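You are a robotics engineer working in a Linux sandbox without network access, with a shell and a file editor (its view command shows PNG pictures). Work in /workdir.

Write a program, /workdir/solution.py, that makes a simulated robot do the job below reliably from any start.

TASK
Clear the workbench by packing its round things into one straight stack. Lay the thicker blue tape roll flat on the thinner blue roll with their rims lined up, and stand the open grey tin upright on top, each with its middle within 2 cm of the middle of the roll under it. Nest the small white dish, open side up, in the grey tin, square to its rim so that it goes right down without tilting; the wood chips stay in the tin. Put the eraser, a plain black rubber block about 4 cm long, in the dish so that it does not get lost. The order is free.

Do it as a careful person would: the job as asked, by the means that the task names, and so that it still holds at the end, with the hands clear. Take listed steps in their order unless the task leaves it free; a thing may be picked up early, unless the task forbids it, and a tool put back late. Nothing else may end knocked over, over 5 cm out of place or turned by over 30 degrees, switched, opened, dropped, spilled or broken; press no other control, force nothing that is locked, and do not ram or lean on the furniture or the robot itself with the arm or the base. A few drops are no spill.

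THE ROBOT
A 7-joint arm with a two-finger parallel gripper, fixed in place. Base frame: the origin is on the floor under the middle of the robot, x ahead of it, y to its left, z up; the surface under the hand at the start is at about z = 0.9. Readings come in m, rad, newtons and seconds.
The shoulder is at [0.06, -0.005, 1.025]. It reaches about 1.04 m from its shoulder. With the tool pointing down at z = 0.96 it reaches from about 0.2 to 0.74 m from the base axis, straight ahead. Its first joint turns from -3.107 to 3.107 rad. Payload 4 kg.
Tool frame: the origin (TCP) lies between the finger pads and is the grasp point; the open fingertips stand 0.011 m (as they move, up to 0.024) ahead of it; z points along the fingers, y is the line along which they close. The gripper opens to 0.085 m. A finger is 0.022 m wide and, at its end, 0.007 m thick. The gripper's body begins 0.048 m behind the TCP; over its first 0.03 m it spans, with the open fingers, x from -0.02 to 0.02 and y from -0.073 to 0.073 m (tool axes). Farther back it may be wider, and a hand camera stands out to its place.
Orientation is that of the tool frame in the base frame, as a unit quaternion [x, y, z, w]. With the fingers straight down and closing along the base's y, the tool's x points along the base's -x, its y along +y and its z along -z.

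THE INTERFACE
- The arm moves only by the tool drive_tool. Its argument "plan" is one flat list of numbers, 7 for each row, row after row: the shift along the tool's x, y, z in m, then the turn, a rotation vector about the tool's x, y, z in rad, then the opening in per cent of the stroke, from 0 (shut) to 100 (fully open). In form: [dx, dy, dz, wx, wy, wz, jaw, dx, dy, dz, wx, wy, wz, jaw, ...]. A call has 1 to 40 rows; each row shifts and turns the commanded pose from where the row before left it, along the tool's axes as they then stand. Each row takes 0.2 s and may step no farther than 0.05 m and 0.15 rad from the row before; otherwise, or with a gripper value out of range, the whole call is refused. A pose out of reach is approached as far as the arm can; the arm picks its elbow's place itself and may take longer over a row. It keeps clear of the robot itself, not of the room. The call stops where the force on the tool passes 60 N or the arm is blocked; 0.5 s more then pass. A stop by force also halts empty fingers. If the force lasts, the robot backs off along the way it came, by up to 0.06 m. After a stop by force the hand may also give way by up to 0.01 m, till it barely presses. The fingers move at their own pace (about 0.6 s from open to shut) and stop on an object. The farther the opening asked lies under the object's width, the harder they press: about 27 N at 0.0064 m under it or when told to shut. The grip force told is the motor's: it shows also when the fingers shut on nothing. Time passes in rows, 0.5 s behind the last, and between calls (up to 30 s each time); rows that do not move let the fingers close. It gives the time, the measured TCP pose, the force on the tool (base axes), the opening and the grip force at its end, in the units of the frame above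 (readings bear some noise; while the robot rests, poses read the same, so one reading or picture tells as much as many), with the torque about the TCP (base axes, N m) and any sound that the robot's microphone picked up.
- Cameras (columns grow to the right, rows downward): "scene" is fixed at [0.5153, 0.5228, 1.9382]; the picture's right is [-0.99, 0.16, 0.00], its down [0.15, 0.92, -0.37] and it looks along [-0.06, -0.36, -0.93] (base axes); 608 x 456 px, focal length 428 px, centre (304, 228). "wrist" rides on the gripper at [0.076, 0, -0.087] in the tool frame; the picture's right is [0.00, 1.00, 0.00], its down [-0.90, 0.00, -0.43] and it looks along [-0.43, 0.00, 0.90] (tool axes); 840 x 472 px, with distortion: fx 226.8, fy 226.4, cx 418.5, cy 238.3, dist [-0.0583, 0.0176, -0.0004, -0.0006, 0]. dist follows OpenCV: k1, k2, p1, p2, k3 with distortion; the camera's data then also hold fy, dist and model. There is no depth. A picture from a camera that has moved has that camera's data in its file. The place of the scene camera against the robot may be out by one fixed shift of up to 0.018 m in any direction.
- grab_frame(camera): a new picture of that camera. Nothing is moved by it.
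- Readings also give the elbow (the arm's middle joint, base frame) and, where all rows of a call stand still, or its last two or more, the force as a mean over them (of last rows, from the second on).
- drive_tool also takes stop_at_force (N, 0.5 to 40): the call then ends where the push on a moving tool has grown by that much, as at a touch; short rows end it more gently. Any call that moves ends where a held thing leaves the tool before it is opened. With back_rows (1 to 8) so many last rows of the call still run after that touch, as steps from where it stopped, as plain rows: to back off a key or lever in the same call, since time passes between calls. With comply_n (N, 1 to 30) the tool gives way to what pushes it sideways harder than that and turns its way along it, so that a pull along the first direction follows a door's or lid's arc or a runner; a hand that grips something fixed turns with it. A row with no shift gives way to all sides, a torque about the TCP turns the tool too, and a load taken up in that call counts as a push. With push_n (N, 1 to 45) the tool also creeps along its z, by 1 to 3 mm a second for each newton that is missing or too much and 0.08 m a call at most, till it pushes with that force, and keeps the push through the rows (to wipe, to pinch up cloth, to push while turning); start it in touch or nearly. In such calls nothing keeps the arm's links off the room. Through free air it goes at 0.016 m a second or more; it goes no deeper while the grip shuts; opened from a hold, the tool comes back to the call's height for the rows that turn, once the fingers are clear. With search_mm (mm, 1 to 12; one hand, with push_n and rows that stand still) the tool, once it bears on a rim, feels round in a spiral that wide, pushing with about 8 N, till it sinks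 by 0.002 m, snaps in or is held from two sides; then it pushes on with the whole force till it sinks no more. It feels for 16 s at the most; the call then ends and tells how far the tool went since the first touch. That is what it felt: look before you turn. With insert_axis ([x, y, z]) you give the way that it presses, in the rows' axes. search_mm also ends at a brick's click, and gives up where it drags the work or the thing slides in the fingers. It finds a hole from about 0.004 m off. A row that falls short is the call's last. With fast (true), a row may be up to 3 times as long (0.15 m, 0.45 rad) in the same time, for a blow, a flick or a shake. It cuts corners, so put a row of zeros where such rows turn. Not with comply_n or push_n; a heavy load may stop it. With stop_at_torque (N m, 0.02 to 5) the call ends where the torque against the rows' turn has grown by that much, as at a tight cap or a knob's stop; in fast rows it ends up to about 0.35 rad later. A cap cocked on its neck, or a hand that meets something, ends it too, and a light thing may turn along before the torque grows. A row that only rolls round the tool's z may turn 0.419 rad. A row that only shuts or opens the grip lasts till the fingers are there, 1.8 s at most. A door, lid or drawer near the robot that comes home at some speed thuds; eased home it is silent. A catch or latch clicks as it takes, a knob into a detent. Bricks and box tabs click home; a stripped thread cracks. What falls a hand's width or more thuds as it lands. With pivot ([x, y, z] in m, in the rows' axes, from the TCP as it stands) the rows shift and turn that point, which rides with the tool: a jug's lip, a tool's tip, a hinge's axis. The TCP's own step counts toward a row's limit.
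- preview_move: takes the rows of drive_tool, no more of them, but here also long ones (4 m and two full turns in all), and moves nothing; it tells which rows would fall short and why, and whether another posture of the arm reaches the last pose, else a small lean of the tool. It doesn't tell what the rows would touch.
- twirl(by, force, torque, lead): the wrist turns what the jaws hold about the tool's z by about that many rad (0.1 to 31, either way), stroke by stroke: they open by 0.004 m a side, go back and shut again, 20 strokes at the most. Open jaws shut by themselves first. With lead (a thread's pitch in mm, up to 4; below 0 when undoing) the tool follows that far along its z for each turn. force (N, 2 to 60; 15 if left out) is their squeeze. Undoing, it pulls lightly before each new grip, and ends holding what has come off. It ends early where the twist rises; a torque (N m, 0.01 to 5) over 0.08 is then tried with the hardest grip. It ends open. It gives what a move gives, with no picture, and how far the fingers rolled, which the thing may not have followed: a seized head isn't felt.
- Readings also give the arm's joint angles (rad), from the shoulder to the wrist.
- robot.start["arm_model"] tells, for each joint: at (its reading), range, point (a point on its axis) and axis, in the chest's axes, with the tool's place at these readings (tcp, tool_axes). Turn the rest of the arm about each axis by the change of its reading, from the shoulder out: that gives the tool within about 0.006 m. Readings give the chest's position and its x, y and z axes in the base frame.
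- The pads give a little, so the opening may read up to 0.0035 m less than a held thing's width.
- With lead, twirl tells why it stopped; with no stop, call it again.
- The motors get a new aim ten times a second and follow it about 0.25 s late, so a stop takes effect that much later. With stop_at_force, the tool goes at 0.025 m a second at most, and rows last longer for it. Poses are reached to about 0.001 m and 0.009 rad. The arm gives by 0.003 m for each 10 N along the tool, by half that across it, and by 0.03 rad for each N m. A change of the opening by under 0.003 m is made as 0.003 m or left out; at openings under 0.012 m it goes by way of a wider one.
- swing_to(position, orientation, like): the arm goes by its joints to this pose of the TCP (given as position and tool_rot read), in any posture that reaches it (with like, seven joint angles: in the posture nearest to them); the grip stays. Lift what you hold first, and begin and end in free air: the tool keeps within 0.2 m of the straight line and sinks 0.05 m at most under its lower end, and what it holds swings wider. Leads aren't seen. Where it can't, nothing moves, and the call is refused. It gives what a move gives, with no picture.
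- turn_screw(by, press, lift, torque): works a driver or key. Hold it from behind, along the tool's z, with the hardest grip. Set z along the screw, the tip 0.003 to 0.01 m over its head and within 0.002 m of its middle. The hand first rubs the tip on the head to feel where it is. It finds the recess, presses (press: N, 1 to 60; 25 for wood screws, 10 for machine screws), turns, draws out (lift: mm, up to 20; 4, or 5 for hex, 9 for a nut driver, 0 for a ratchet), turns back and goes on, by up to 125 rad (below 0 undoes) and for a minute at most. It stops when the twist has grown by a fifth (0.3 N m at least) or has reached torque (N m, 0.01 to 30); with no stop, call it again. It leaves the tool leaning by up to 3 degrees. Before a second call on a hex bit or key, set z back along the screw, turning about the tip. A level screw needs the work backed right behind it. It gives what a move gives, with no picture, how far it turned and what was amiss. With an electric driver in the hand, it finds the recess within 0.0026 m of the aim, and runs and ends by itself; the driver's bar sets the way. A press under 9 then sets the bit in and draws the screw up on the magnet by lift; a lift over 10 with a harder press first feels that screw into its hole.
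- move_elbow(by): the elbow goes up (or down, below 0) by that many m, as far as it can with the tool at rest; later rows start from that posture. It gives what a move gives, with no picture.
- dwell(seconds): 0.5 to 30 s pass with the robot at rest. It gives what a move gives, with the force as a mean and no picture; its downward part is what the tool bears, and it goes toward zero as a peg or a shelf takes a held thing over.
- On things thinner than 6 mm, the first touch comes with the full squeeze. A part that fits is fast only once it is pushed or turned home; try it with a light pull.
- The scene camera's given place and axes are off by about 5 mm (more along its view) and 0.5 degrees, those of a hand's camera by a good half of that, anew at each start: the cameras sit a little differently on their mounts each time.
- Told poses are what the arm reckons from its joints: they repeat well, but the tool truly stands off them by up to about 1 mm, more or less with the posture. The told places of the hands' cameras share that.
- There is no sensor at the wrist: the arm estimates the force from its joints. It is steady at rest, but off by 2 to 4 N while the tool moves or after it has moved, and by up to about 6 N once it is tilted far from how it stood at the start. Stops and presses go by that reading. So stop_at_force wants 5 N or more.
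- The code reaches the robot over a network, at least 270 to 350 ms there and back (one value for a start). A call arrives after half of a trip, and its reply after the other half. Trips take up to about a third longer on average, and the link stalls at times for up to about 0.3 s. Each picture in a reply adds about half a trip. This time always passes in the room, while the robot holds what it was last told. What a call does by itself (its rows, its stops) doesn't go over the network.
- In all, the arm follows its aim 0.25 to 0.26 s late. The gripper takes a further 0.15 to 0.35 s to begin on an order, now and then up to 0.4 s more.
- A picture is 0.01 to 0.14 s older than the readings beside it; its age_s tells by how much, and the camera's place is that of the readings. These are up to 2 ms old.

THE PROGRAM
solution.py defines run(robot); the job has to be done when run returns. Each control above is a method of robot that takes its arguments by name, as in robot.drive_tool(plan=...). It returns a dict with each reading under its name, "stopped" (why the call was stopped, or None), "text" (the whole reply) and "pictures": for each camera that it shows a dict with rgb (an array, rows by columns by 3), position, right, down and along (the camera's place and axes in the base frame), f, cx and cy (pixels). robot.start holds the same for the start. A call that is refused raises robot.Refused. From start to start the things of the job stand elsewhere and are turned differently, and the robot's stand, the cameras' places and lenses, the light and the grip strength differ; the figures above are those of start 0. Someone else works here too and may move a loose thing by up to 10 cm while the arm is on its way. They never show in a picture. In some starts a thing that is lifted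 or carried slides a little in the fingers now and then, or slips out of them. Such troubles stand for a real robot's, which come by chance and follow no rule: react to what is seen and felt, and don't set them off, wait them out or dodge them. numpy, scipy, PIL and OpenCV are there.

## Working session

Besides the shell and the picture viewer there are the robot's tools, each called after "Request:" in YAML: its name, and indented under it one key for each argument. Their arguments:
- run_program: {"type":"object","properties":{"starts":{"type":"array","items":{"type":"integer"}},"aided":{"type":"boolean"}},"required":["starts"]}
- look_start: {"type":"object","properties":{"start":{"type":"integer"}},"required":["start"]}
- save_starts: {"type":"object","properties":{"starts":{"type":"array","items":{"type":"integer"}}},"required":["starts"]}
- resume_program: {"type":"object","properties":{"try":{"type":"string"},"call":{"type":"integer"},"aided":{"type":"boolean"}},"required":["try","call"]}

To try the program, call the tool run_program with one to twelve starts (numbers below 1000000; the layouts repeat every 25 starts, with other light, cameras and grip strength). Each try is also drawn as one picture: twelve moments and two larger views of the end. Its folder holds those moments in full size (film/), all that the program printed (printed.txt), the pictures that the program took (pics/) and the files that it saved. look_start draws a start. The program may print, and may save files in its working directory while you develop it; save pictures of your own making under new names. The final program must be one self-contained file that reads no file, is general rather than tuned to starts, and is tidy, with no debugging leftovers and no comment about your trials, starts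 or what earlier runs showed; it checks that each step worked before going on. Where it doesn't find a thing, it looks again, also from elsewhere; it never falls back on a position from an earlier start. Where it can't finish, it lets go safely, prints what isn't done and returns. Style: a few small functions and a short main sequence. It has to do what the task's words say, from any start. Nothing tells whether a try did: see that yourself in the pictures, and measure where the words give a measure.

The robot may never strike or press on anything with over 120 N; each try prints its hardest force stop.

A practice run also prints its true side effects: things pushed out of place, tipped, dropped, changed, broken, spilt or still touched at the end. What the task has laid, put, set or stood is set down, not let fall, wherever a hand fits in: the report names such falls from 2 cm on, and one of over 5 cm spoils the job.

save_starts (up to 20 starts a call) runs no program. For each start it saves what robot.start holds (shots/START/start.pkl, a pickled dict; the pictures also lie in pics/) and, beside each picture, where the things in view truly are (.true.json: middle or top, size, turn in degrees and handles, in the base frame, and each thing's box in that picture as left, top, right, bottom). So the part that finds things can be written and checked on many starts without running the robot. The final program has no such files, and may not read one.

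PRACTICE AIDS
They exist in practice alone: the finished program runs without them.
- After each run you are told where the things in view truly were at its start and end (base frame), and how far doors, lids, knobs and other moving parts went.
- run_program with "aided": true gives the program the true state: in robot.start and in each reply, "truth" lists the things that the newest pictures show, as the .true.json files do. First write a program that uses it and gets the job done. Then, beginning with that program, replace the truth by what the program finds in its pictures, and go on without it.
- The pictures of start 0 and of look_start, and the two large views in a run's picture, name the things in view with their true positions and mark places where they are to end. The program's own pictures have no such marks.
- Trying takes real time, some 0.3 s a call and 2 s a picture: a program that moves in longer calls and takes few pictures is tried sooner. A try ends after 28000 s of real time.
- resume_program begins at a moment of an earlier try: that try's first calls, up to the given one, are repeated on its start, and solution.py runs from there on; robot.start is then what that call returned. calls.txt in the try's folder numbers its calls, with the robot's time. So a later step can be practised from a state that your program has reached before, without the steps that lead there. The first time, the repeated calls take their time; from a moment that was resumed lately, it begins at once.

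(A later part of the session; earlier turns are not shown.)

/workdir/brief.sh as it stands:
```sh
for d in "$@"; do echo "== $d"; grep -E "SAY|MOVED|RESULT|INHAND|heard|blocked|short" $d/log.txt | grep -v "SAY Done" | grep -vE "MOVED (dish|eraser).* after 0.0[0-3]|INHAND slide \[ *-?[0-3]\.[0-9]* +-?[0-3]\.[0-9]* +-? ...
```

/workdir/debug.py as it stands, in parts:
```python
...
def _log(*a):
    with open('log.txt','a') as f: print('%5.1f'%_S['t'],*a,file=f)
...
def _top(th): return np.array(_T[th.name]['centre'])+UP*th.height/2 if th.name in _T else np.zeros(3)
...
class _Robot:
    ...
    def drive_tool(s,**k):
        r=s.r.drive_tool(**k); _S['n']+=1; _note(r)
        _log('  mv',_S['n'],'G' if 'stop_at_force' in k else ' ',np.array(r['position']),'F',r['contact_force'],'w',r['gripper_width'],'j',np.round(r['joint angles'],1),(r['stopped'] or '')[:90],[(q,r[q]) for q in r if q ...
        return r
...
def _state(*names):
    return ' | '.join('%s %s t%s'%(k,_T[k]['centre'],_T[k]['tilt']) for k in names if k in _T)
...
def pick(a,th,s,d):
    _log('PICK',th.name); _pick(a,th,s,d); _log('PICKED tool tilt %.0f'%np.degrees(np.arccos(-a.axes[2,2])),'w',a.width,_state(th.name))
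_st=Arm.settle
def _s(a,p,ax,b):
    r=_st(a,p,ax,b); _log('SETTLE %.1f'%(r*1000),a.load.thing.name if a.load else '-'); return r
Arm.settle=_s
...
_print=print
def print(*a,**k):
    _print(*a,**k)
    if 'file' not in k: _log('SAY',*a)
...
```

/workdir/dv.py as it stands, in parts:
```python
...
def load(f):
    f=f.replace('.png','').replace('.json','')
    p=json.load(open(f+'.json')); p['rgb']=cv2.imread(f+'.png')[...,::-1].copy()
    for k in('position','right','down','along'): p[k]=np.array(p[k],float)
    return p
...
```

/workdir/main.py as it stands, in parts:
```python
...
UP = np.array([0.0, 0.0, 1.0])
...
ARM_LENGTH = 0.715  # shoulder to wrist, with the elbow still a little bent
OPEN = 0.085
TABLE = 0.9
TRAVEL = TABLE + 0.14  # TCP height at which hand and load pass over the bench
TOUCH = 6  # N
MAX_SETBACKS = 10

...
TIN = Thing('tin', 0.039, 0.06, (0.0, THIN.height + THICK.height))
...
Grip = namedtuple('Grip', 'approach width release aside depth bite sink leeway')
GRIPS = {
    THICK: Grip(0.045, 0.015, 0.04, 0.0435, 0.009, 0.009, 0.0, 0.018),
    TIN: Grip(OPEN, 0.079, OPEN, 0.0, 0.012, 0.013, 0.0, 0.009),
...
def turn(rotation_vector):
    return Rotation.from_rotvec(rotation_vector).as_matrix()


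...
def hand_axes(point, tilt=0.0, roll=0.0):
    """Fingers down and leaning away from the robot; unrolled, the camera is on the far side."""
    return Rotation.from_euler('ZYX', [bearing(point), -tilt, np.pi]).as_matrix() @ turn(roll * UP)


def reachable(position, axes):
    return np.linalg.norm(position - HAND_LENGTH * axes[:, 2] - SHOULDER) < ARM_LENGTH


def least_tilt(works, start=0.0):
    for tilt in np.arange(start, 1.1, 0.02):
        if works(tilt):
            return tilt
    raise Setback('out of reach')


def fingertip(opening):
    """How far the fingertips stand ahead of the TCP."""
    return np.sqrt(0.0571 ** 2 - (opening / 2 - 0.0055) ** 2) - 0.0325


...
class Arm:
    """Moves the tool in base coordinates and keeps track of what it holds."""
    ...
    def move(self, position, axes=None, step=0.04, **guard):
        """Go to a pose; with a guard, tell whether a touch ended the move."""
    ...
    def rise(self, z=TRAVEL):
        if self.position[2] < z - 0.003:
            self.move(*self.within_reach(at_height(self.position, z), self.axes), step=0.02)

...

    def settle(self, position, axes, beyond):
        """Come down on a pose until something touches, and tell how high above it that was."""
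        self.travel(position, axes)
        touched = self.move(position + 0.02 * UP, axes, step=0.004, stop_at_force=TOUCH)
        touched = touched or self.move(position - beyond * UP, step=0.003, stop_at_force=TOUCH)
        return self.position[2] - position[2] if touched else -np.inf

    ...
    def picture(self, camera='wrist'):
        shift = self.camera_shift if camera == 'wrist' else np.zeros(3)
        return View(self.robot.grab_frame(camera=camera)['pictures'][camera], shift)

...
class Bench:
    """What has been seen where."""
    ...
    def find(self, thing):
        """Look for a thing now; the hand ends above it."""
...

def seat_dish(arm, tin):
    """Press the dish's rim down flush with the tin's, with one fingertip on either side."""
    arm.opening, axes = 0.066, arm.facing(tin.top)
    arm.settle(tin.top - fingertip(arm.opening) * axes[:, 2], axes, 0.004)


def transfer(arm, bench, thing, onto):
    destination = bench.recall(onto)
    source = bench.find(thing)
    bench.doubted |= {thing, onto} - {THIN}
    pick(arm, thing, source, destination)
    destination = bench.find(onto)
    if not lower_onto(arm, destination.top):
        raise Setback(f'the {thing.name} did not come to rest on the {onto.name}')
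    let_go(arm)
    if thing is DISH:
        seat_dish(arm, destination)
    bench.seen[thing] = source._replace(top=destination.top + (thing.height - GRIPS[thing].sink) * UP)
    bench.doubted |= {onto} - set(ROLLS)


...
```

```bash
cd /workdir; bash brief.sh runs/015*; for s in 10 20 25; do grep -B4 "slipped" runs/015_start$s/log.txt | cut -c1-130; done
```

```text
== runs/015_start10
134.9 INHAND slide [-1.2 -0.4 -7.5] eraser [0.497, 0.037, 0.911] t2
157.4 SAY Setback: the dish slipped out of the fingers
238.6 RESULT thick roll [0. 1. 37.] t0 tin [2. -5. 54.] t0 dish [1. -1. 12.] t1 eraser [-1. -1. -8.] t1
== runs/015_start13
215.7 RESULT thick roll [0. 0. 37.] t0 tin [2. -7. 54.] t0 dish [0. 0. 12.] t1 eraser [0. -1. -8.] t1
== runs/015_start16
216.0 RESULT thick roll [1. 1. 37.] t0 tin [1. -5. 54.] t0 dish [1. -1. 12.] t1 eraser [0. 1. -9.] t1
== runs/015_start17
203.5 RESULT thick roll [1. 0. 37.] t0 tin [2. -5. 54.] t0 dish [0. 2. 11.] t5 eraser [0. 1. -8.] t5
== runs/015_start19
195.2 RESULT thick roll [2. 1. 37.] t0 tin [2. -6. 54.] t0 dish [0. 1. 15.] t1 eraser [-1. 0. -8.] t1
== runs/015_start20
158.2 INHAND slide [-0.4 2.4 -0.3] dish [0.62, -0.113, 0.956] t8
187.9 SAY Setback: the tin slipped out of the fingers
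225.9 RESULT thick roll [4. -2. 37.] t0 tin [4. -7. 54.] t0 dish [-1. 3. 16.] t8 eraser [0. -1. -8.] t8
== runs/015_start21
207.5 RESULT thick roll [0. -1. 37.] t0 tin [1. -6. 54.] t0 dish [1. 1. 15.] t2 eraser [0. -1. -8.] t2
== runs/015_start22
207.0 RESULT thick roll [-1. -1. 37.] t0 tin [1. -7. 54.] t0 dish [0. -1. 12.] t1 eraser [-1. -1. -9.] t1
== runs/015_start23
205.1 RESULT thick roll [2. 2. 37.] t0 tin [1. -6. 54.] t0 dish [0. 0. 12.] t0 eraser [-1. -1. -8.] t0
== runs/015_start25
136.8 SAY Setback: the dish slipped out of the fingers
214.2 RESULT thick roll [0. 2. 37.] t0 tin [3. -4. 54.] t0 dish [0. 0. 16.] t1 eraser [-1. 2. -9.] t1
== runs/015_start26
207.7 RESULT thick roll [1. 2. 37.] t0 tin [3. -6. 54.] t0 dish [0. 0. 12.] t1 eraser [-1. 0. -9.] t1
== runs/015_start27
 60.4 INHAND slide [-4.5 -2. -16.6] thick roll [0.714, 0.226, 0.949] t0
189.4 RESULT thick roll [-4. -1. 37.] t0 tin [2. -6. 54.] t0 dish [0. -1. 12.] t2 eraser [-2. 0. -9.] t2
154.4   mv 86   [0.495  0.0389 0.9379] F [0.4, -0.8, 1.9] w 0.0721 j [ 0.6  0.4  0.7  1.8 -0.3  0.9  0.3]  
155.8   mv 87   [0.495  0.0383 0.9626] F [-0.9, -1.0, -1.6] w 0.0721 j [ 0.6  0.3  0.7  1.8 -0.3  1.   0.3]  
155.8 PICKED tool tilt 7 w 0.0721 dish [0.496, 0.038, 0.943] t0
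157.4   mv 88   [0.4955 0.0389 1.0398] F [-1.2, -1.5, -0.4] w 0.0598 j [ 0.6  0.3  0.7  1.6 -0.2  1.2  0.2] stopped in row 4: the 
157.4 SAY Setback: the dish slipped out of the fingers
184.7   mv 101   [ 0.6205 -0.1139  0.9742] F [-0.4, -2.6, -3.9] w 0.0788 j [ 0.2  0.6  0.7  1.3 -0.4  1.2  0.3]  
184.7 PICKED tool tilt 9 w 0.0788 tin [0.62, -0.115, 0.955] t0
186.3   mv 102   [ 0.6207 -0.114   1.0415] F [-1.8, -1.5, -3.2] w 0.0788 j [ 0.2  0.6  0.7  1.2 -0.4  1.3  0.3]  
187.9   mv 103   [0.6493 0.0045 1.0544] F [-0.8, -0.4, -2.3] w 0.0663 j [ 0.3  0.6  0.6  1.1 -0.4  1.4  0.3] stopped in row 4: the
187.9 SAY Setback: the tin slipped out of the fingers
134.6   mv 68   [0.6207 0.0423 0.9374] F [1.7, 0.0, 2.4] w 0.0737 j [ 0.4  0.7  0.5  1.2 -0.4  1.3  0.3]  
136.1   mv 69   [0.6208 0.0417 0.9625] F [-0.5, -0.7, 0.3] w 0.0705 j [ 0.3  0.7  0.5  1.2 -0.3  1.3  0.2]  
136.1 PICKED tool tilt 0 w 0.0705 dish [0.621, 0.034, 0.922] t3
136.8   mv 70   [0.6206 0.0418 0.9662] F [0.0, -0.1, 0.6] w 0.0605 j [ 0.3  0.7  0.5  1.2 -0.3  1.4  0.2] stopped in row 1: the he
136.8 SAY Setback: the dish slipped out of the fingers
```

```bash
cd /workdir; grep -A1 -B3 "SETTLE .* thick" runs/015_start27/log.txt | cut -c1-130; grep -il "moved" runs/*/printed.txt runs/*/log.txt 2>/dev/null | head -40 | tr '\n' ' '; echo; grep -H "MOVED" runs/01[01]*/log.txt | grep -E "tcp before 0.[1-9]|dist tcp 0.[1-9]|before 0.0[5-9]" | sed 's/  */ /g; s/\[ /[/g; s/runs\///; s/\/log.txt//' | cut -c1-150 | head -30; ls runs/006_start1
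```

```text
 55.4   mv 32   [0.7331 0.187  1.0401] F [-0.5, -1.0, -0.5] w 0.014 j [ 0.4  0.9  0.5  0.6 -0.5  1.6  0.3]  
 58.5   mv 33 G [0.7333 0.1868 1.0007] F [0.7, 0.3, 1.7] w 0.0132 j [ 0.4  0.9  0.5  0.7 -0.5  1.4  0.4]  
 60.4   mv 34 G [0.7332 0.1863 0.9953] F [-0.7, -0.6, 2.7] w 0.0132 j [ 0.4  0.9  0.6  0.8 -0.5  1.4  0.4] stopped in row 5: the f
 60.4 SETTLE 16.0 thick roll
 60.4 INHAND slide [ -4.5  -2.  -16.6] thick roll [0.714, 0.226, 0.949] t0
runs/012_start12/printed.txt runs/013_start12/printed.txt runs/009_start24/log.txt runs/010_start18/log.txt runs/011_start18/log.txt runs/011_start3/log.txt runs/012_start24/log.txt runs/012_start3/log.txt runs/014_start12/log.txt runs/014_start3/log.txt runs/014_start6/log.txt runs/014_start9/log.txt runs/015_start10/log.txt runs/015_start13/log.txt runs/015_start16/log.txt runs/015_start17/log.txt runs/015_start19/log.txt runs/015_start20/log.txt runs/015_start21/log.txt runs/015_start22/log.txt runs/015_start23/log.txt runs/015_start25/log.txt runs/015_start26/log.txt runs/015_start27/log.txt 
010_start18: MOVED tin [0.585, -0.228, 0.93] [0.58 -0.244 0.93 ] tilt 0 dist tcp 0.108
010_start18: MOVED tin [0.58, -0.244, 0.93] [0.572 -0.25 0.93 ] tilt 0 dist tcp 0.119
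010_start18: MOVED eraser [0.572, -0.24, 0.954] [0.565 -0.244 0.954] tilt 35 dist tcp 0.103
calls.txt
film
film.png
pics
printed.txt
solution.py
```

```bash
cd /workdir; grep -E "  mv|PICK" runs/015_start27/log.txt | sed -n '18,32p' | cut -c1-110; head -c 900 runs/006_start1/printed.txt; echo; python3 - <<'E'
import json,glob
import numpy as np
N={'thick roll':'blue masking tape roll','thin roll':'masking tape','tin':'scrap tin','dish':'white oil dish','eraser':'black eraser'}
for d in sorted(glob.glob('/workdir/runs/01[0-9]_*')):
    s=int(d.split('start')[1])
    try: L=[json.loads(l) for l in open(d+'/pics.jsonl')]
    except: continue
    T={t['name']:t for t in json.load(open(f'/workdir/shots/{s}/pics/000_scene.true.json'))['things']}
    last=L[-1]['truth']
    if 'thin roll' in last and 'masking tape' in T:
        dd=np.subtract(last['thin roll']['centre'],T['masking tape']['centre'])
        if np.linalg.norm(dd)>0.01: print(d,'thin moved',dd)
E
```

```text
 51.5   mv 29   [0.5071 0.336  1.0409] F [2.2, 0.0, -2.5] w 0.0155 j [ 1.   0.5  0.5  1.3 -0.3  1.2  0.3]  
 53.4   mv 30   [0.6234 0.1857 1.0404] F [0.0, 0.0, -1.8] w 0.0164 j [ 0.6  0.6  0.6  1.2 -0.4  1.3  0.4]  
 55.4   mv 32   [0.7331 0.187  1.0401] F [-0.5, -1.0, -0.5] w 0.014 j [ 0.4  0.9  0.5  0.6 -0.5  1.6  0.3]  
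 58.5   mv 33 G [0.7333 0.1868 1.0007] F [0.7, 0.3, 1.7] w 0.0132 j [ 0.4  0.9  0.5  0.7 -0.5  1.4  0.4]  
 60.4   mv 34 G [0.7332 0.1863 0.9953] F [-0.7, -0.6, 2.7] w 0.0132 j [ 0.4  0.9  0.6  0.8 -0.5  1.4  0.4] sto
 62.0   mv 35   [0.7331 0.1872 0.995 ] F [-0.2, -0.4, 1.3] w 0.04 j [ 0.4  0.9  0.6  0.7 -0.5  1.4  0.4]  
 63.7   mv 36   [0.7331 0.1874 1.0299] F [-0.7, -0.6, -0.2] w 0.04 j [ 0.4  0.9  0.6  0.6 -0.5  1.5  0.3]  
 64.8   mv 37   [0.7331 0.1876 1.0396] F [0.7, -1.2, -0.3] w 0.04 j [ 0.4  0.9  0.6  0.6 -0.5  1.5  0.3]  
 66.2   mv 38   [0.6471 0.2047 1.0535] F [-0.4, -0.6, 0.0] w 0.04 j [ 0.5  0.9  0.6  0.6 -0.4  1.8  0.2]  
 70.5   mv 41   [ 0.4978 -0.0592  1.1178] F [-1.3, -0.3, 0.3] w 0.04 j [ 0.4  0.4  0.8  1.3 -0.2  1.6  0.2]  
 72.4   mv 43   [ 0.501  -0.0857  1.0388] F [-0.7, -0.7, -0.5] w 0.04 j [ 0.3  0.4  0.8  1.5 -0.3  1.4  0.3]  
 75.3   mv 46   [0.4566 0.0319 1.0399] F [1.1, -0.6, -0.3] w 0.04 j [ 0.6  0.3  0.7  1.6 -0.2  1.3  0.2]  
 81.8   mv 49   [0.2752 0.5147 1.0412] F [0.9, 0.0, 1.0] w 0.04 j [ 1.3  0.6  0.3  1.  -0.2  1.5  0.1]  
 81.8 PICK eraser
 85.4   mv 51   [0.3025 0.5932 1.0415] F [0.3, -1.3, 0.2] w 0.034 j [ 1.2  0.9  0.   0.6 -0.   1.7  1.3]  
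     scrap tin [0.574, -0.048, 0.93] tilt 0 yaw 3.0 [0.9, 0.96]
     white oil dish [0.605, 0.205, 0.918] tilt 0 yaw 21.0 [0.9, 0.937]
 t 11.5 at [0.6045 0.2053 0.9797] err mm [-0.5  0.3 -0.3] rot [ 0.006  0.001 -0.002] F [-0.3, -0.1, -0.1] w 0.0257 g 0.1 None []
 t 12.6 at [0.6053 0.2045 0.9437] err mm [ 0.3 -0.5 -0. ] rot [-0.001 -0.006  0.006] F [-0.5, -1.6, 0.0] w 0.0257 g 0.1 None []
open t 14.0 at [0.6053 0.2046 0.9437] err mm [0.  0.1 0. ] rot [0. 0. 0.] F [-0.4, -1.6, 0.2] w 0.0525 g 0.0 None ['mean force']
 t 15.7 at [0.6049 0.2054 1.0191] err mm [-0.4  0.8  0.4] rot [-0.002  0.002 -0.002] F [1.2, 0.2, -0.3] w 0.0525 g 0.0 None []
     white oil dish [0.617, 0.119, 0.918] tilt 0 yaw 31.0 [0.9, 0.937]
 t 19.7 at [ 0.5733 -0.0485  1.019 ] err mm [-0.7 -0.5 -0.1] rot [-0.002  0.002 -0.002] F [-0.6, 0.7, 0.6] w 0.0525 g 0.1 None []
     scrap tin [0.574, -0.048, 0.93] tilt 0 yaw 3.0
```

```bash
cd /workdir; for s in 20 17; do grep -A14 "SETTLE .* dish" runs/015_start$s/log.txt | grep -v "MOVED eraser"| cut -c1-125; done; python3 - <<'E'
import json
for s in (20,17):
  for l in open(f'/workdir/runs/015_start{s}/pics.jsonl'):
    d=json.loads(l)
    if d['want']=='tin' and d['truth']['dish']['centre'][2]>0.93 and not d['held']: print(s,d['n'],d['truth']['dish'],d['truth']['tin']['centre'],d['truth']['tin']['yaw']); break
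E
ls runs/015_start20/pics | tail -12
```

```text
158.2 SETTLE -0.2 dish
158.2 INHAND slide [-0.4  2.4 -0.3] dish [0.62, -0.113, 0.956] t8
159.6 MOVED dish [0.62, -0.113, 0.956] [0.621, -0.111, 0.946] tilt 9 tcp before 0.019 after 0.019
159.6   mv 86   [ 0.6204 -0.1156  0.9753] F [0.4, 0.1, -1.5] w 0.0853 j [ 0.1  0.7  0.7  1.1 -0.5  1.4  0.3]  
161.2   mv 87   [ 0.62   -0.1161  1.0103] F [-1.6, 0.8, -0.8] w 0.0853 j [ 0.1  0.7  0.7  1.  -0.4  1.5  0.3]  
161.2 LOOSE dish [0.621, -0.111, 0.946] t9
162.4   mv 88   [ 0.6204 -0.1158  1.0401] F [1.5, -1.0, -1.1] w 0.0663 j [ 0.1  0.7  0.7  1.  -0.4  1.6  0.3]  
163.4   mv 89   [ 0.6201 -0.1169  1.0401] F [2.6, 0.2, -1.4] w 0.0663 j [ 0.1  0.7  0.7  1.  -0.4  1.6  0.3]  
166.5   mv 90 G [ 0.6201 -0.1162  0.9967] F [-0.3, 1.7, -1.0] w 0.0663 j [ 0.1  0.7  0.7  1.1 -0.4  1.5  0.3]  
168.7   mv 91 G [ 0.6202 -0.1158  0.9854] F [-0.8, -1.2, 2.1] w 0.0663 j [ 0.1  0.7  0.7  1.1 -0.4  1.4  0.3] stopped in row 
168.7 SETTLE 7.9 -
170.1   mv 92   [ 0.6202 -0.1169  1.0406] F [3.0, 1.5, -2.5] w 0.0663 j [ 0.1  0.7  0.7  1.  -0.4  1.6  0.3]  
171.5   mv 93   [ 0.5457 -0.1005  1.0399] F [0.5, 2.0, -1.3] w 0.0663 j [ 0.2  0.5  0.7  1.3 -0.3  1.4  0.3]  
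171.5    fit tin moved [ 0.3  2.4 -4.8] err [ 0.7  1.7 -4.8] share 1.00
159.2 SETTLE 2.5 dish
159.2 INHAND slide [-0.6 -0.4 -1. ] dish [0.79, -0.043, 0.958] t0
160.6 MOVED dish [0.79, -0.043, 0.958] [0.79, -0.045, 0.941] tilt 6 tcp before 0.020 after 0.020
160.6   mv 82   [ 0.7899 -0.0433  0.9779] F [-0.6, -0.8, -1.2] w 0.0852 j [ 0.1  0.9  0.6  0.8 -0.5  1.2  0.2]  
162.3   mv 83   [ 0.7893 -0.0441  1.013 ] F [0.9, 0.8, -1.0] w 0.0852 j [ 0.1  0.9  0.6  0.7 -0.5  1.3  0.2]  
162.3 LOOSE dish [0.79, -0.045, 0.941] t6
164.0   mv 84   [ 0.7897 -0.0438  1.0399] F [-0.1, -0.4, -0.9] w 0.0665 j [ 0.1  0.9  0.6  0.6 -0.5  1.4  0.2]  
165.1   mv 85   [ 0.7832 -0.0453  1.0401] F [-1.6, -1.9, -1.6] w 0.0665 j [ 0.1  0.9  0.6  0.7 -0.5  1.4  0.2]  
168.2   mv 86 G [ 0.7832 -0.0447  0.9968] F [-1.3, -1.5, 1.2] w 0.0665 j [ 0.1  0.9  0.6  0.8 -0.5  1.3  0.2]  
171.2   mv 87 G [ 0.7841 -0.0446  0.9796] F [-0.6, -2.0, 1.5] w 0.0665 j [ 0.1  0.9  0.6  0.8 -0.5  1.2  0.2] stopped in row 
171.2 SETTLE 3.0 -
173.0   mv 88   [ 0.7836 -0.045   1.0389] F [-0.3, -1.0, -0.4] w 0.0665 j [ 0.1  0.9  0.6  0.7 -0.5  1.4  0.2]  
174.4   mv 89   [ 0.7085 -0.0402  1.0396] F [0.4, -0.7, -1.7] w 0.0665 j [ 0.1  0.9  0.6  0.6 -0.4  1.7  0.2]  
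174.4    fit tin moved [ -2.    0.4 -10.7] err [  0.2   2.  -10.7] share 1.00
20 94 {'name': 'white oil dish', 'centre': [0.62, -0.112, 0.946], 'size': [0.074, 0.072, 0.037], 'yaw': -157.0, 'tilt': 8, 'foot_top_z': [0.921, 0.971]} [0.62, -0.115, 0.93] -43.0
17 90 {'name': 'white oil dish', 'centre': [0.79, -0.046, 0.941], 'size': [0.074, 0.072, 0.037], 'yaw': -84.0, 'tilt': 5, 'foot_top_z': [0.92, 0.963]} [0.79, -0.047, 0.93] 122.0
130_wrist.json
130_wrist.png
132_wrist.json
132_wrist.png
134_wrist.json
134_wrist.png
137_wrist.json
137_wrist.png
146_wrist.json
146_wrist.png
154_wrist.json
154_wrist.png
```

```bash
cd /workdir; sed -n '86,89p' runs/015_start20/calls.txt | cut -c1-140; cat > exp.py <<'E'

def _press(arm, top, roll, force, tilt):
    arm.opening = 0.066
    axes = hand_axes(top, tilt, roll)
    position = top - fingertip(arm.opening) * axes[:, 2]
    arm.move(position + 0.025*UP, axes)
    t = arm.move(position - 0.012*UP, step=0.003, stop_at_force=force)
    r = arm.robot.drive_tool(plan=[0,0,0,0,0,0,100*arm.opening/OPEN]*2)
    h = (arm.position[2]-position[2])*1000
    arm.move(position + 0.025*UP, step=0.01)
    _print('roll %.1f F %d: touched %s at %.1f mm Fz %.1f'%(roll,force,t,h,r['contact_force'][2]), _state('dish','tin'))

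def _run(robot):
    arm = Arm(robot); arm.opening=arm.width if arm.width<0.084 else OPEN
    arm.picture('scene'); arm.picture()
    top = _top(TIN); tilt=np.arccos(min(1,-arm.axes[2,2]))
    _print(_state('dish','tin'),'tilt',tilt)
    for roll,force in PLAN: _press(arm, top, roll, force, tilt)
PLAN=[(0,10),(1.5,10),(0,15),(1.5,15),(0,25),(1.5,25)]
E
cat main.py debug.py exp.py > solution.py
```

```text
86 159.6 s drive_tool
87 161.2 s drive_tool
88 162.4 s drive_tool
89 163.4 s drive_tool
```

Request:
resume_program:
  try: "015_start20"
  call: 87
  aided: true

```text
start 20: the program crashed; ended at 206 s after 22 calls; force stops 0; side effects: none; picture: runs/016_start20/film.png
truly, at the start (base frame, m): blue masking tape roll middle [0.48, 0.37, 0.971], turned -45.0 degrees; masking tape middle [0.733, 0.008, 0.912], turned 14.0 degrees; scrap tin middle [0.62, -0.115, 0.93], turned -43.0 degrees; white oil dish middle [0.588, 0.14, 0.918], turned -126.0 degrees; black eraser middle [0.303, 0.592, 0.914], turned -39.0 degrees; mahogany offcut middle [0.228, 0.282, 0.933], turned -90.0 degrees; fret spacing card middle [0.425, 0.211, 0.902], turned -107.0 degrees; blue pencil middle [0.381, 0.32, 0.906], turned -117.0 degrees; inner handscrew handle middle [0.38, 0.39, 0.927], turned to -0.0 degrees (shut 0.0, open 360.0); wooden handscrew clamp middle [0.438, 0.387, 0.925], turned -108.0 degrees; handscrew jaw middle [0.49, 0.386, 0.925], turned to -0.0 degrees (shut -12.0, open 38.0); spiral notepad middle [0.336, 0.429, 0.905], turned -111.0 degrees; outer handscrew handle middle [0.553, 0.333, 0.926], turned to -0.0 degrees (shut 0.0, open 360.0); loose ebony fretboard middle [0.268, 0.483, 0.912], turned -132.0 degrees; green bench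 mat middle [0.247, 0.483, 0.901], turned -45.0 degrees; small glue bottle middle [0.246, 0.52, 0.911], turned -133.0 degrees
truly, at the end (base frame, m): blue masking tape roll middle [0.738, 0.007, 0.949], turned -81.0 degrees; masking tape middle [0.733, 0.008, 0.912], turned 14.0 degrees; scrap tin middle [0.625, -0.105, 0.93], turned -42.0 degrees; white oil dish middle [0.624, -0.108, 0.945], turned -154.0 degrees; black eraser middle [0.623, -0.109, 0.937], turned 167.0 degrees; wood chip middle [0.636, -0.092, 0.908], turned -34.0 degrees; fret spacing card middle [0.425, 0.211, 0.902], turned -107.0 degrees
truly, parts that move: inner handscrew handle turns from 0 (shut) to 360 (open) degrees: -0 at the start, -0 to -0 on the way, -0 at the end; handscrew jaw turns from -12 (shut) to 38 (open) degrees: -0 at the start, -0 to -0 on the way, 0 at the end; outer handscrew handle turns from 0 (shut) to 360 (open) degrees: -0 at the start, -0 to -0 on the way, 0 at the end
dish [0.621, -0.111, 0.946] t9 | tin [0.62, -0.115, 0.93] t0 tilt 0.004472958309489229
roll 0.0 F 10: touched True at 6.3 mm Fz 1.6 dish [0.62, -0.112, 0.946] t7 | tin [0.62, -0.115, 0.93] t0
roll 1.5 F 10: touched True at 5.8 mm Fz 4.0 dish [0.622, -0.113, 0.946] t6 | tin [0.622, -0.116, 0.93] t0
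roll 0.0 F 15: touched True at 3.4 mm Fz 2.6 dish [0.622, -0.115, 0.946] t3 | tin [0.623, -0.115, 0.93] t0
roll 1.5 F 15: touched True at 0.4 mm Fz 1.2 dish [0.623, -0.115, 0.945] t1 | tin [0.624, -0.115, 0.93] t0
Traceback (most recent call last):
  File "solution.py", line 656, in run
    try: _run(_Robot(robot))
         ~~~~^^^^^^^^^^^^^^^
  File "solution.py", line 679, in _run
    for roll,force in PLAN: _press(arm, top, roll, force, tilt)
                            ~~~~~~^^^^^^^^^^^^^^^^^^^^^^^^^^^^^
  File "solution.py", line 671, in _press
    arm.move(position + 0.025*UP, step=0.01)
    ~~~~~~~~^^^^^^^^^^^^^^^^^^^^^^^^^^^^^^^^
  File "solution.py", line 334, in move
    raise Setback(reply['stopped'] or 'the arm fell short')
<run_path>.Setback: stopped in row 3: the held thing left the tool; the commanded pose is now the measured one
```

Request:
resume_program:
  try: "015_start17"
  call: 83
  aided: true

```text
start 17: the program ran to its end; ended at 220 s after 26 calls; force stops 0; side effects: none; picture: runs/017_start17/film.png
truly, at the start (base frame, m): blue masking tape roll middle [0.48, 0.441, 0.971], turned -45.0 degrees; masking tape middle [0.79, 0.283, 0.912], turned 149.0 degrees; scrap tin middle [0.79, -0.046, 0.93], turned 123.0 degrees; white oil dish middle [0.657, 0.212, 0.918], turned -52.0 degrees; black eraser middle [0.303, 0.663, 0.914], turned -39.0 degrees; fret spacing card middle [0.425, 0.281, 0.902], turned -107.0 degrees; mahogany offcut middle [0.228, 0.352, 0.933], turned -90.0 degrees; blue pencil middle [0.381, 0.391, 0.906], turned -117.0 degrees; inner handscrew handle middle [0.38, 0.461, 0.927], turned to -0.0 degrees (shut 0.0, open 360.0); wooden handscrew clamp middle [0.438, 0.458, 0.925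], turned -108.0 degrees; outer handscrew handle middle [0.553, 0.404, 0.926], turned to -0.0 degrees (shut 0.0, open 360.0); handscrew jaw middle [0.49, 0.456, 0.925], turned to -0.0 degrees (shut -12.0, open 38.0); spiral notepad middle [0.336, 0.499, 0.905], turned -111.0 degrees
truly, at the end (base frame, m): blue masking tape roll middle [0.792, 0.283, 0.949], turned -65.0 degrees; masking tape middle [0.791, 0.283, 0.912], turned 149.0 degrees; scrap tin middle [0.827, -0.049, 0.93], turned 123.0 degrees; white oil dish middle [0.827, -0.048, 0.941], turned -83.0 degrees; black eraser middle [0.828, -0.048, 0.932], turned 169.0 degrees
truly, parts that move: inner handscrew handle turns from 0 (shut) to 360 (open) degrees: -0 at the start, -0 to -0 on the way, 0 at the end; outer handscrew handle turns from 0 (shut) to 360 (open) degrees: -0 at the start, -0 to -0 on the way, 0 at the end; handscrew jaw turns from -12 (shut) to 38 (open) degrees: -0 at the start, -0 to -0 on the way, -0 at the end; blue bar clamp jaw slides from 0 (shut) to 420 (open) mm: 0 at the start, 0 to 0 on the way, 0 at the end; blue bar clamp handle turns from 0 (shut) to 360 (open) degrees: -0 at the start, -0 to -0 on the way, -0 at the end; grey bar clamp handle turns from 0 (shut) to 360 (open) degrees: 0 at the start, 0 to 0 on the way, 0 at the end
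dish [0.79, -0.045, 0.941] t6 | tin [0.79, -0.047, 0.93] t0 tilt 0.3213647091169769
roll 0.0 F 10: touched True at 5.3 mm Fz 1.5 dish [0.791, -0.049, 0.941] t3 | tin [0.791, -0.051, 0.93] t0
roll 1.5 F 10: touched False at -8.7 mm Fz 2.5 dish [0.807, -0.048, 0.941] t3 | tin [0.808, -0.049, 0.93] t0
roll 0.0 F 15: touched True at 3.9 mm Fz 1.3 dish [0.811, -0.048, 0.941] t3 | tin [0.811, -0.049, 0.93] t0
roll 1.5 F 15: touched False at -12.0 mm Fz 1.4 dish [0.811, -0.048, 0.941] t3 | tin [0.811, -0.049, 0.93] t0
roll 0.0 F 25: touched False at -2.5 mm Fz 0.5 dish [0.827, -0.048, 0.941] t3 | tin [0.827, -0.049, 0.93] t0
roll 1.5 F 25: touched False at -12.0 mm Fz -1.2 dish [0.827, -0.048, 0.941] t3 | tin [0.827, -0.049, 0.93] t0
```

```bash
cd /workdir; python3 - <<'E'
import re,glob,json,numpy as np
f=lambda s:np.array([float(x) for x in re.findall(r'-?\d+\.?\d*(?:e-?\d+)?',s)])
for d in sorted(glob.glob('runs/01[45]_*')):
    L=open(d+'/log.txt').read().split('\n')
    i=[k for k,l in enumerate(L) if 'INHAND' in l and ' dish ' in l][-1]
    ft=[l for l in L[:i] if 'FOUND tin' in l][-1]
    b=re.findall(r'\[([^\]]*)\]',ft); est=f(b[0]); err=f(b[1]); tin=est-err/1000
    b=re.findall(r'\[([^\]]*)\]',L[i]); sl=f(b[0]); dish=f(b[1])
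    mv=[l for l in L[:i] if '  mv ' in l][-1]; tcp=f(re.findall(r'\[([^\]]*)\]',mv)[0])
    lo=[l for l in L[i:] if 'LOOSE' in l][0].split()[-1]
    pr=[l for l in L[i:] if 'SETTLE' in l][0].split()[2]
    res=re.search(r'dish (\[[^\]]*\] t\d+)',[l for l in L if 'RESULT' in l][0]).group(1)
    print(d[5:],'r %.2f'%np.hypot(*tin[:2]),'vis',err[:2],'inhand',sl[:2],L[i].split()[-1],'tcp-est',((tcp-est)[:2]*1000).round(1),'off',((dish-tin)[:2]*1000).round(1),lo,pr,' '.join(res.split()))
E
```

```text
014_start12 r 0.74 vis [0.8 1.2] inhand [-1.6 -1.5] t3 tcp-est [0.9 1.4] off [0. 1.] t3 -inf [ 0. 0. 11.] t2
014_start3 r 0.73 vis [-0.1  0.6] inhand [-1.3 -0.4] t0 tcp-est [2.2 0.8] off [1. 1.] t2 3.4 [ 0. -1. 16.] t2
014_start6 r 0.73 vis [0.  1.9] inhand [0. 0.] t0 tcp-est [-0.1 -0.9] off [0. 1.] t0 3.1 [ 0. 0. 15.] t0
014_start9 r 0.80 vis [-0.8  1.9] inhand [ 0.5 -0.8] t1 tcp-est [-0.2 -0.3] off [0. 1.] t1 7.6 [ 0. 0. 15.] t1
015_start10 r 0.72 vis [-0.4  0.8] inhand [ 2.  -0.5] t0 tcp-est [-1.7 -1.1] off [ 0. -1.] t1 -inf [ 1. -1. 12.] t1
015_start13 r 0.80 vis [ 0.8 -0.5] inhand [-0.6 -0.3] t0 tcp-est [-0.7 -0.4] off [ 0. -1.] t2 3.3 [ 0. 0. 12.] t1
015_start16 r 0.75 vis [-1.1  0.3] inhand [0.4 0.4] t0 tcp-est [-0.8 -0.7] off [-1.  0.] t1 1.9 [ 1. -1. 12.] t1
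015_start17 r 0.79 vis [-0.8  2.1] inhand [-0.6 -0.4] t0 tcp-est [0.9 1.5] off [0. 3.] t6 3.0 [ 0. 2. 11.] t5
015_start19 r 0.75 vis [ 0.8 -0.2] inhand [-0.9 -0.1] t0 tcp-est [-0.1 -0.7] off [ 0. -1.] t1 4.7 [ 0. 1. 15.] t1
015_start20 r 0.63 vis [ 0.4 -0.7] inhand [-0.4  2.4] t8 tcp-est [-0.1  0.2] off [0. 2.] t9 7.9 [-1. 3. 16.] t8
015_start21 r 0.76 vis [1.4 1.1] inhand [ 0.5 -1.5] t0 tcp-est [-0.9  0.5] off [1. 0.] t3 6.2 [ 1. 1. 15.] t2
015_start22 r 0.78 vis [-0.8  0.7] inhand [ 0.2 -0.5] t0 tcp-est [ 0.  -1.4] off [ 0. -1.] t3 5.5 [ 0. -1. 12.] t1
015_start23 r 0.71 vis [ 0.5 -1.1] inhand [-1.3  1.2] t0 tcp-est [-0.2 -0.1] off [-1.  0.] t0 0.7 [ 0. 0. 12.] t0
015_start25 r 0.67 vis [0.  0.8] inhand [ 0.6 -0.5] t0 tcp-est [-0.6 -0.3] off [ 0. -0.] t0 3.0 [ 0. 0. 16.] t1
015_start26 r 0.58 vis [0.4 0.2] inhand [-0.4  0.6] t0 tcp-est [-1.   0.3] off [-1.  1.] t1 0.1 [ 0. 0. 12.] t1
015_start27 r 0.58 vis [1.2 0.7] inhand [-1.3 -0.7] t0 tcp-est [0.1 0.1] off [-0.  0.] t2 0.4 [ 0. -1. 12.] t2
```

```bash
cd /workdir; python3 - <<'E'
s=open('main.py').read()
def rep(a,b):
    global s
    assert s.count(a)==1,(s.count(a),a)
    s=s.replace(a,b)
a=s.index("def seat_dish"); b=s.index("def transfer")
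s=s[:a]+'''def press_rim(arm, top, veer):
    """Level the dish in the tin by pressing on its rim, with one fingertip on either side."""
    def pose(tilt):
        axes = turn(veer * UP) @ hand_axes(top, tilt)
        return top + axes @ [FINGER_WIDTH / 2, 0.0, -fingertip(arm.opening)], axes

    arm.opening = 0.065
    tilt = least_tilt(lambda t: reachable(pose(t)[0] + 0.03 * UP, pose(t)[1]), 0.1)
    arm.settle(*pose(tilt), beyond=0.008, force=PRESS)


'''+s[b:]
rep('''        seat_dish(arm, destination)
''','''        for veer in (-0.75, 0.75):
            press_rim(arm, bench.find(TIN).top, veer)
''')
rep("TOUCH = 6  # N\n","TOUCH, PRESS = 6, 15  # N\n")
rep("OPEN = 0.085\n","OPEN = 0.085\nFINGER_WIDTH = 0.022\n")
rep("def settle(self, position, axes, beyond):","def settle(self, position, axes, beyond, force=TOUCH):")
rep("position - beyond * UP, step=0.003, stop_at_force=TOUCH)","position - beyond * UP, step=0.003, stop_at_force=force)")
rep("THICK: Grip(0.045, 0.015, 0.04, 0.0435, 0.009, 0.009,","THICK: Grip(0.045, 0.017, 0.04, 0.0432, 0.012, 0.016,")
open('main.py','w').write(s)
d=open('debug.py').read()
d=d.replace("def _s(a,p,ax,b):\n    r=_st(a,p,ax,b); _log('SETTLE %.1f'%(r*1000),a.load.thing.name if a.load else '-'); return r","def _s(a,*p,**k):\n    r=_st(a,*p,**k); _log('SETTLE %.1f'%(r*1000),a.load.thing.name if a.load else '-',*(['PRESS',_state('dish','tin')] if 'force' in k else [])); return r")
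d=d.replace("np.arccos(-a.axes[2,2])","np.arccos(min(1,-a.axes[2,2]))")
open('debug.py','w').write(d)
E
cat > exp.py <<'E'

def _run(robot):
    arm = Arm(robot); bench=Bench(arm)
    arm.picture('scene'); arm.picture()
    _print(_state('dish','tin'))
    for veer in (-0.75,0.75,-0.75,0.75):
        arm.rise(); arm.picture()
        press_rim(arm,_top(TIN)+[0.001,-0.001,0],veer)
        _print(veer,'tilt %.2f'%np.arccos(-arm.axes[2,2]),_state('dish','tin'))
    arm.rise()
E
cat main.py debug.py exp.py > solution.py
```

```text
(no output)
```

Request:
resume_program:
  try: "015_start20"
  call: 87
  aided: true

```text
start 20: the program ran to its end; ended at 207 s after 23 calls; force stops 0; side effects: none; picture: runs/018_start20/film.png
truly, at the start (base frame, m): blue masking tape roll middle [0.48, 0.37, 0.971], turned -45.0 degrees; masking tape middle [0.733, 0.008, 0.912], turned 14.0 degrees; scrap tin middle [0.62, -0.115, 0.93], turned -43.0 degrees; white oil dish middle [0.588, 0.14, 0.918], turned -126.0 degrees; black eraser middle [0.303, 0.592, 0.914], turned -39.0 degrees; mahogany offcut middle [0.228, 0.282, 0.933], turned -90.0 degrees; fret spacing card middle [0.425, 0.211, 0.902], turned -107.0 degrees; blue pencil middle [0.381, 0.32, 0.906], turned -117.0 degrees; inner handscrew handle middle [0.38, 0.39, 0.927], turned to -0.0 degrees (shut 0.0, open 360.0); wooden handscrew clamp middle [0.438, 0.387, 0.925], turned -108.0 degrees; handscrew jaw middle [0.49, 0.386, 0.925], turned to -0.0 degrees (shut -12.0, open 38.0); spiral notepad middle [0.336, 0.429, 0.905], turned -111.0 degrees; outer handscrew handle middle [0.553, 0.333, 0.926], turned to -0.0 degrees (shut 0.0, open 360.0); loose ebony fretboard middle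 [0.268, 0.483, 0.912], turned -132.0 degrees; green bench mat middle [0.247, 0.483, 0.901], turned -45.0 degrees; small glue bottle middle [0.246, 0.52, 0.911], turned -133.0 degrees
truly, at the end (base frame, m): blue masking tape roll middle [0.738, 0.007, 0.949], turned -81.0 degrees; masking tape middle [0.733, 0.008, 0.912], turned 14.0 degrees; scrap tin middle [0.612, -0.12, 0.93], turned -45.0 degrees; white oil dish middle [0.613, -0.12, 0.945], turned -157.0 degrees; black eraser middle [0.612, -0.12, 0.937], turned 163.0 degrees; fret spacing card middle [0.425, 0.211, 0.902], turned -107.0 degrees
truly, parts that move: inner handscrew handle turns from 0 (shut) to 360 (open) degrees: -0 at the start, -0 to -0 on the way, -0 at the end; handscrew jaw turns from -12 (shut) to 38 (open) degrees: -0 at the start, -0 to -0 on the way, -0 at the end; outer handscrew handle turns from 0 (shut) to 360 (open) degrees: -0 at the start, -0 to -0 on the way, -0 at the end
dish [0.621, -0.111, 0.946] t9 | tin [0.62, -0.115, 0.93] t0
-0.75 tilt 0.10 dish [0.619, -0.113, 0.946] t6 | tin [0.62, -0.115, 0.93] t0
0.75 tilt 0.10 dish [0.618, -0.117, 0.946] t3 | tin [0.617, -0.117, 0.93] t0
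-0.75 tilt 0.10 dish [0.617, -0.118, 0.945] t1 | tin [0.617, -0.118, 0.93] t0
0.75 tilt 0.09 dish [0.612, -0.12, 0.945] t2 | tin [0.611, -0.12, 0.93] t0
```

Request:
resume_program:
  try: "015_start17"
  call: 83
  aided: true

```text
start 17: the program ran to its end; ended at 211 s after 26 calls; force stops 0; side effects: none; picture: runs/019_start17/film.png
truly, at the start (base frame, m): blue masking tape roll middle [0.48, 0.441, 0.971], turned -45.0 degrees; masking tape middle [0.79, 0.283, 0.912], turned 149.0 degrees; scrap tin middle [0.79, -0.046, 0.93], turned 123.0 degrees; white oil dish middle [0.657, 0.212, 0.918], turned -52.0 degrees; black eraser middle [0.303, 0.663, 0.914], turned -39.0 degrees; fret spacing card middle [0.425, 0.281, 0.902], turned -107.0 degrees; mahogany offcut middle [0.228, 0.352, 0.933], turned -90.0 degrees; blue pencil middle [0.381, 0.391, 0.906], turned -117.0 degrees; inner handscrew handle middle [0.38, 0.461, 0.927], turned to -0.0 degrees (shut 0.0, open 360.0); wooden handscrew clamp middle [0.438, 0.458, 0.925], turned -108.0 degrees; outer handscrew handle middle [0.553, 0.404, 0.926], turned to -0.0 degrees (shut 0.0, open 360.0); handscrew jaw middle [0.49, 0.456, 0.925], turned to -0.0 degrees (shut -12.0, open 38.0); spiral notepad middle [0.336, 0.499, 0.905], turned -111.0 degrees
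truly, at the end (base frame, m): blue masking tape roll middle [0.792, 0.283, 0.949], turned -65.0 degrees; masking tape middle [0.791, 0.283, 0.912], turned 149.0 degrees; scrap tin middle [0.79, -0.047, 0.93], turned 122.0 degrees; white oil dish middle [0.79, -0.046, 0.94], turned -83.0 degrees; black eraser middle [0.791, -0.045, 0.932], turned 168.0 degrees
truly, parts that move: inner handscrew handle turns from 0 (shut) to 360 (open) degrees: -0 at the start, -0 to -0 on the way, -0 at the end; outer handscrew handle turns from 0 (shut) to 360 (open) degrees: -0 at the start, -0 to -0 on the way, -0 at the end; handscrew jaw turns from -12 (shut) to 38 (open) degrees: -0 at the start, -0 to -0 on the way, -0 at the end
dish [0.79, -0.045, 0.941] t6 | tin [0.79, -0.047, 0.93] t0
-0.75 tilt 0.37 dish [0.79, -0.046, 0.941] t5 | tin [0.79, -0.047, 0.93] t0
0.75 tilt 0.37 dish [0.79, -0.046, 0.941] t3 | tin [0.79, -0.047, 0.93] t0
-0.75 tilt 0.36 dish [0.79, -0.046, 0.94] t3 | tin [0.79, -0.047, 0.93] t0
0.75 tilt 0.37 dish [0.79, -0.046, 0.94] t3 | tin [0.79, -0.047, 0.93] t0
```

```bash
cd /workdir; grep -h -B1 PRESS runs/018*/log.txt runs/019*/log.txt | grep -v '^--' | sed 's/  */ /g' | cut -c1-125
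```

```text
172.1 mv 7 G [ 0.6301 -0.1208 0.982 ] F [1.0, 0.1, 1.6] w 0.0603 j [ 0.2 0.7 0.9 1.2 -0.5 1.3 -0.4] stopped in row 10: the fo
172.1 SETTLE 3.2 - PRESS dish [0.619, -0.113, 0.946] t6 | tin [0.62, -0.115, 0.93] t0
182.9 mv 12 G [ 0.625 -0.1139 0.982 ] F [-0.4, -2.8, -0.8] w 0.0653 j [ 0. 0.7 0.5 1.2 -0.4 1.3 1. ] stopped in row 10: the f
182.9 SETTLE 3.2 - PRESS dish [0.618, -0.117, 0.946] t3 | tin [0.617, -0.117, 0.93] t0
193.9 mv 17 G [ 0.6235 -0.1251 0.9798] F [0.7, -0.4, 1.4] w 0.0733 j [ 0.2 0.7 0.9 1.2 -0.5 1.3 -0.4] stopped in row 10: the 
193.9 SETTLE 1.0 - PRESS dish [0.617, -0.118, 0.945] t1 | tin [0.617, -0.118, 0.93] t0
205.4 mv 22 G [ 0.6202 -0.1171 0.9808] F [1.6, -1.1, -1.4] w 0.0676 j [ 0. 0.6 0.5 1.2 -0.4 1.3 1. ] stopped in row 10: the f
205.4 SETTLE 2.0 - PRESS dish [0.612, -0.12, 0.945] t2 | tin [0.611, -0.12, 0.93] t0
173.0 mv 7 G [ 0.7954 -0.0493 0.9793] F [1.0, -1.5, 7.7] w 0.066 j [ 0.3 1. 0.8 0.6 -0.5 1.3 -0.6] 
173.0 SETTLE -inf - PRESS dish [0.79, -0.046, 0.941] t5 | tin [0.79, -0.047, 0.93] t0
185.2 mv 13 G [ 0.7943 -0.0452 0.9795] F [-0.2, -0.7, 6.9] w 0.066 j [-0.1 1. 0.3 0.6 -0.6 1.4 1. ] 
185.2 SETTLE -inf - PRESS dish [0.79, -0.046, 0.941] t3 | tin [0.79, -0.047, 0.93] t0
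197.3 mv 19 G [ 0.7945 -0.0503 0.9797] F [0.0, -1.4, 8.5] w 0.066 j [ 0.3 1. 0.8 0.6 -0.5 1.4 -0.6] 
197.3 SETTLE -inf - PRESS dish [0.79, -0.046, 0.94] t3 | tin [0.79, -0.047, 0.93] t0
209.4 mv 25 G [ 0.7946 -0.0449 0.9796] F [0.3, 0.0, 7.0] w 0.066 j [-0.1 1. 0.3 0.6 -0.6 1.4 1. ] 
209.4 SETTLE -inf - PRESS dish [0.79, -0.046, 0.94] t3 | tin [0.79, -0.047, 0.93] t0
```

```bash
cd /workdir; sed -i 's/beyond=0.008, force=PRESS/beyond=0.012, force=PRESS/' main.py; cat main.py debug.py > solution.py; cat > dishrep.py <<'E'
import re,sys
for d in sys.argv[1:]:
    L=open(d+'/log.txt').read().split('\n')
    out=[d[5:]]
    for l in L:
        t=l.split()
        if 'PICKED' in l and 'thick' in l: out.append('roll tool%s w%s'%(t[4],t[6]))
        if 'INHAND' in l and 'thick' in l: out.append('in%s%s'%(re.sub(' +',' ',re.search(r'\[[^\]]*\]',l).group(0)),t[-1]))
        if 'LOOSE dish' in l: out.append('| dish '+t[-1])
        if 'PRESS' in l: out.append('%s:%s'%(t[2],re.search(r'\] (t\d+)',l).group(1)))
    print(*out)
E
```

```text
(no output)
```

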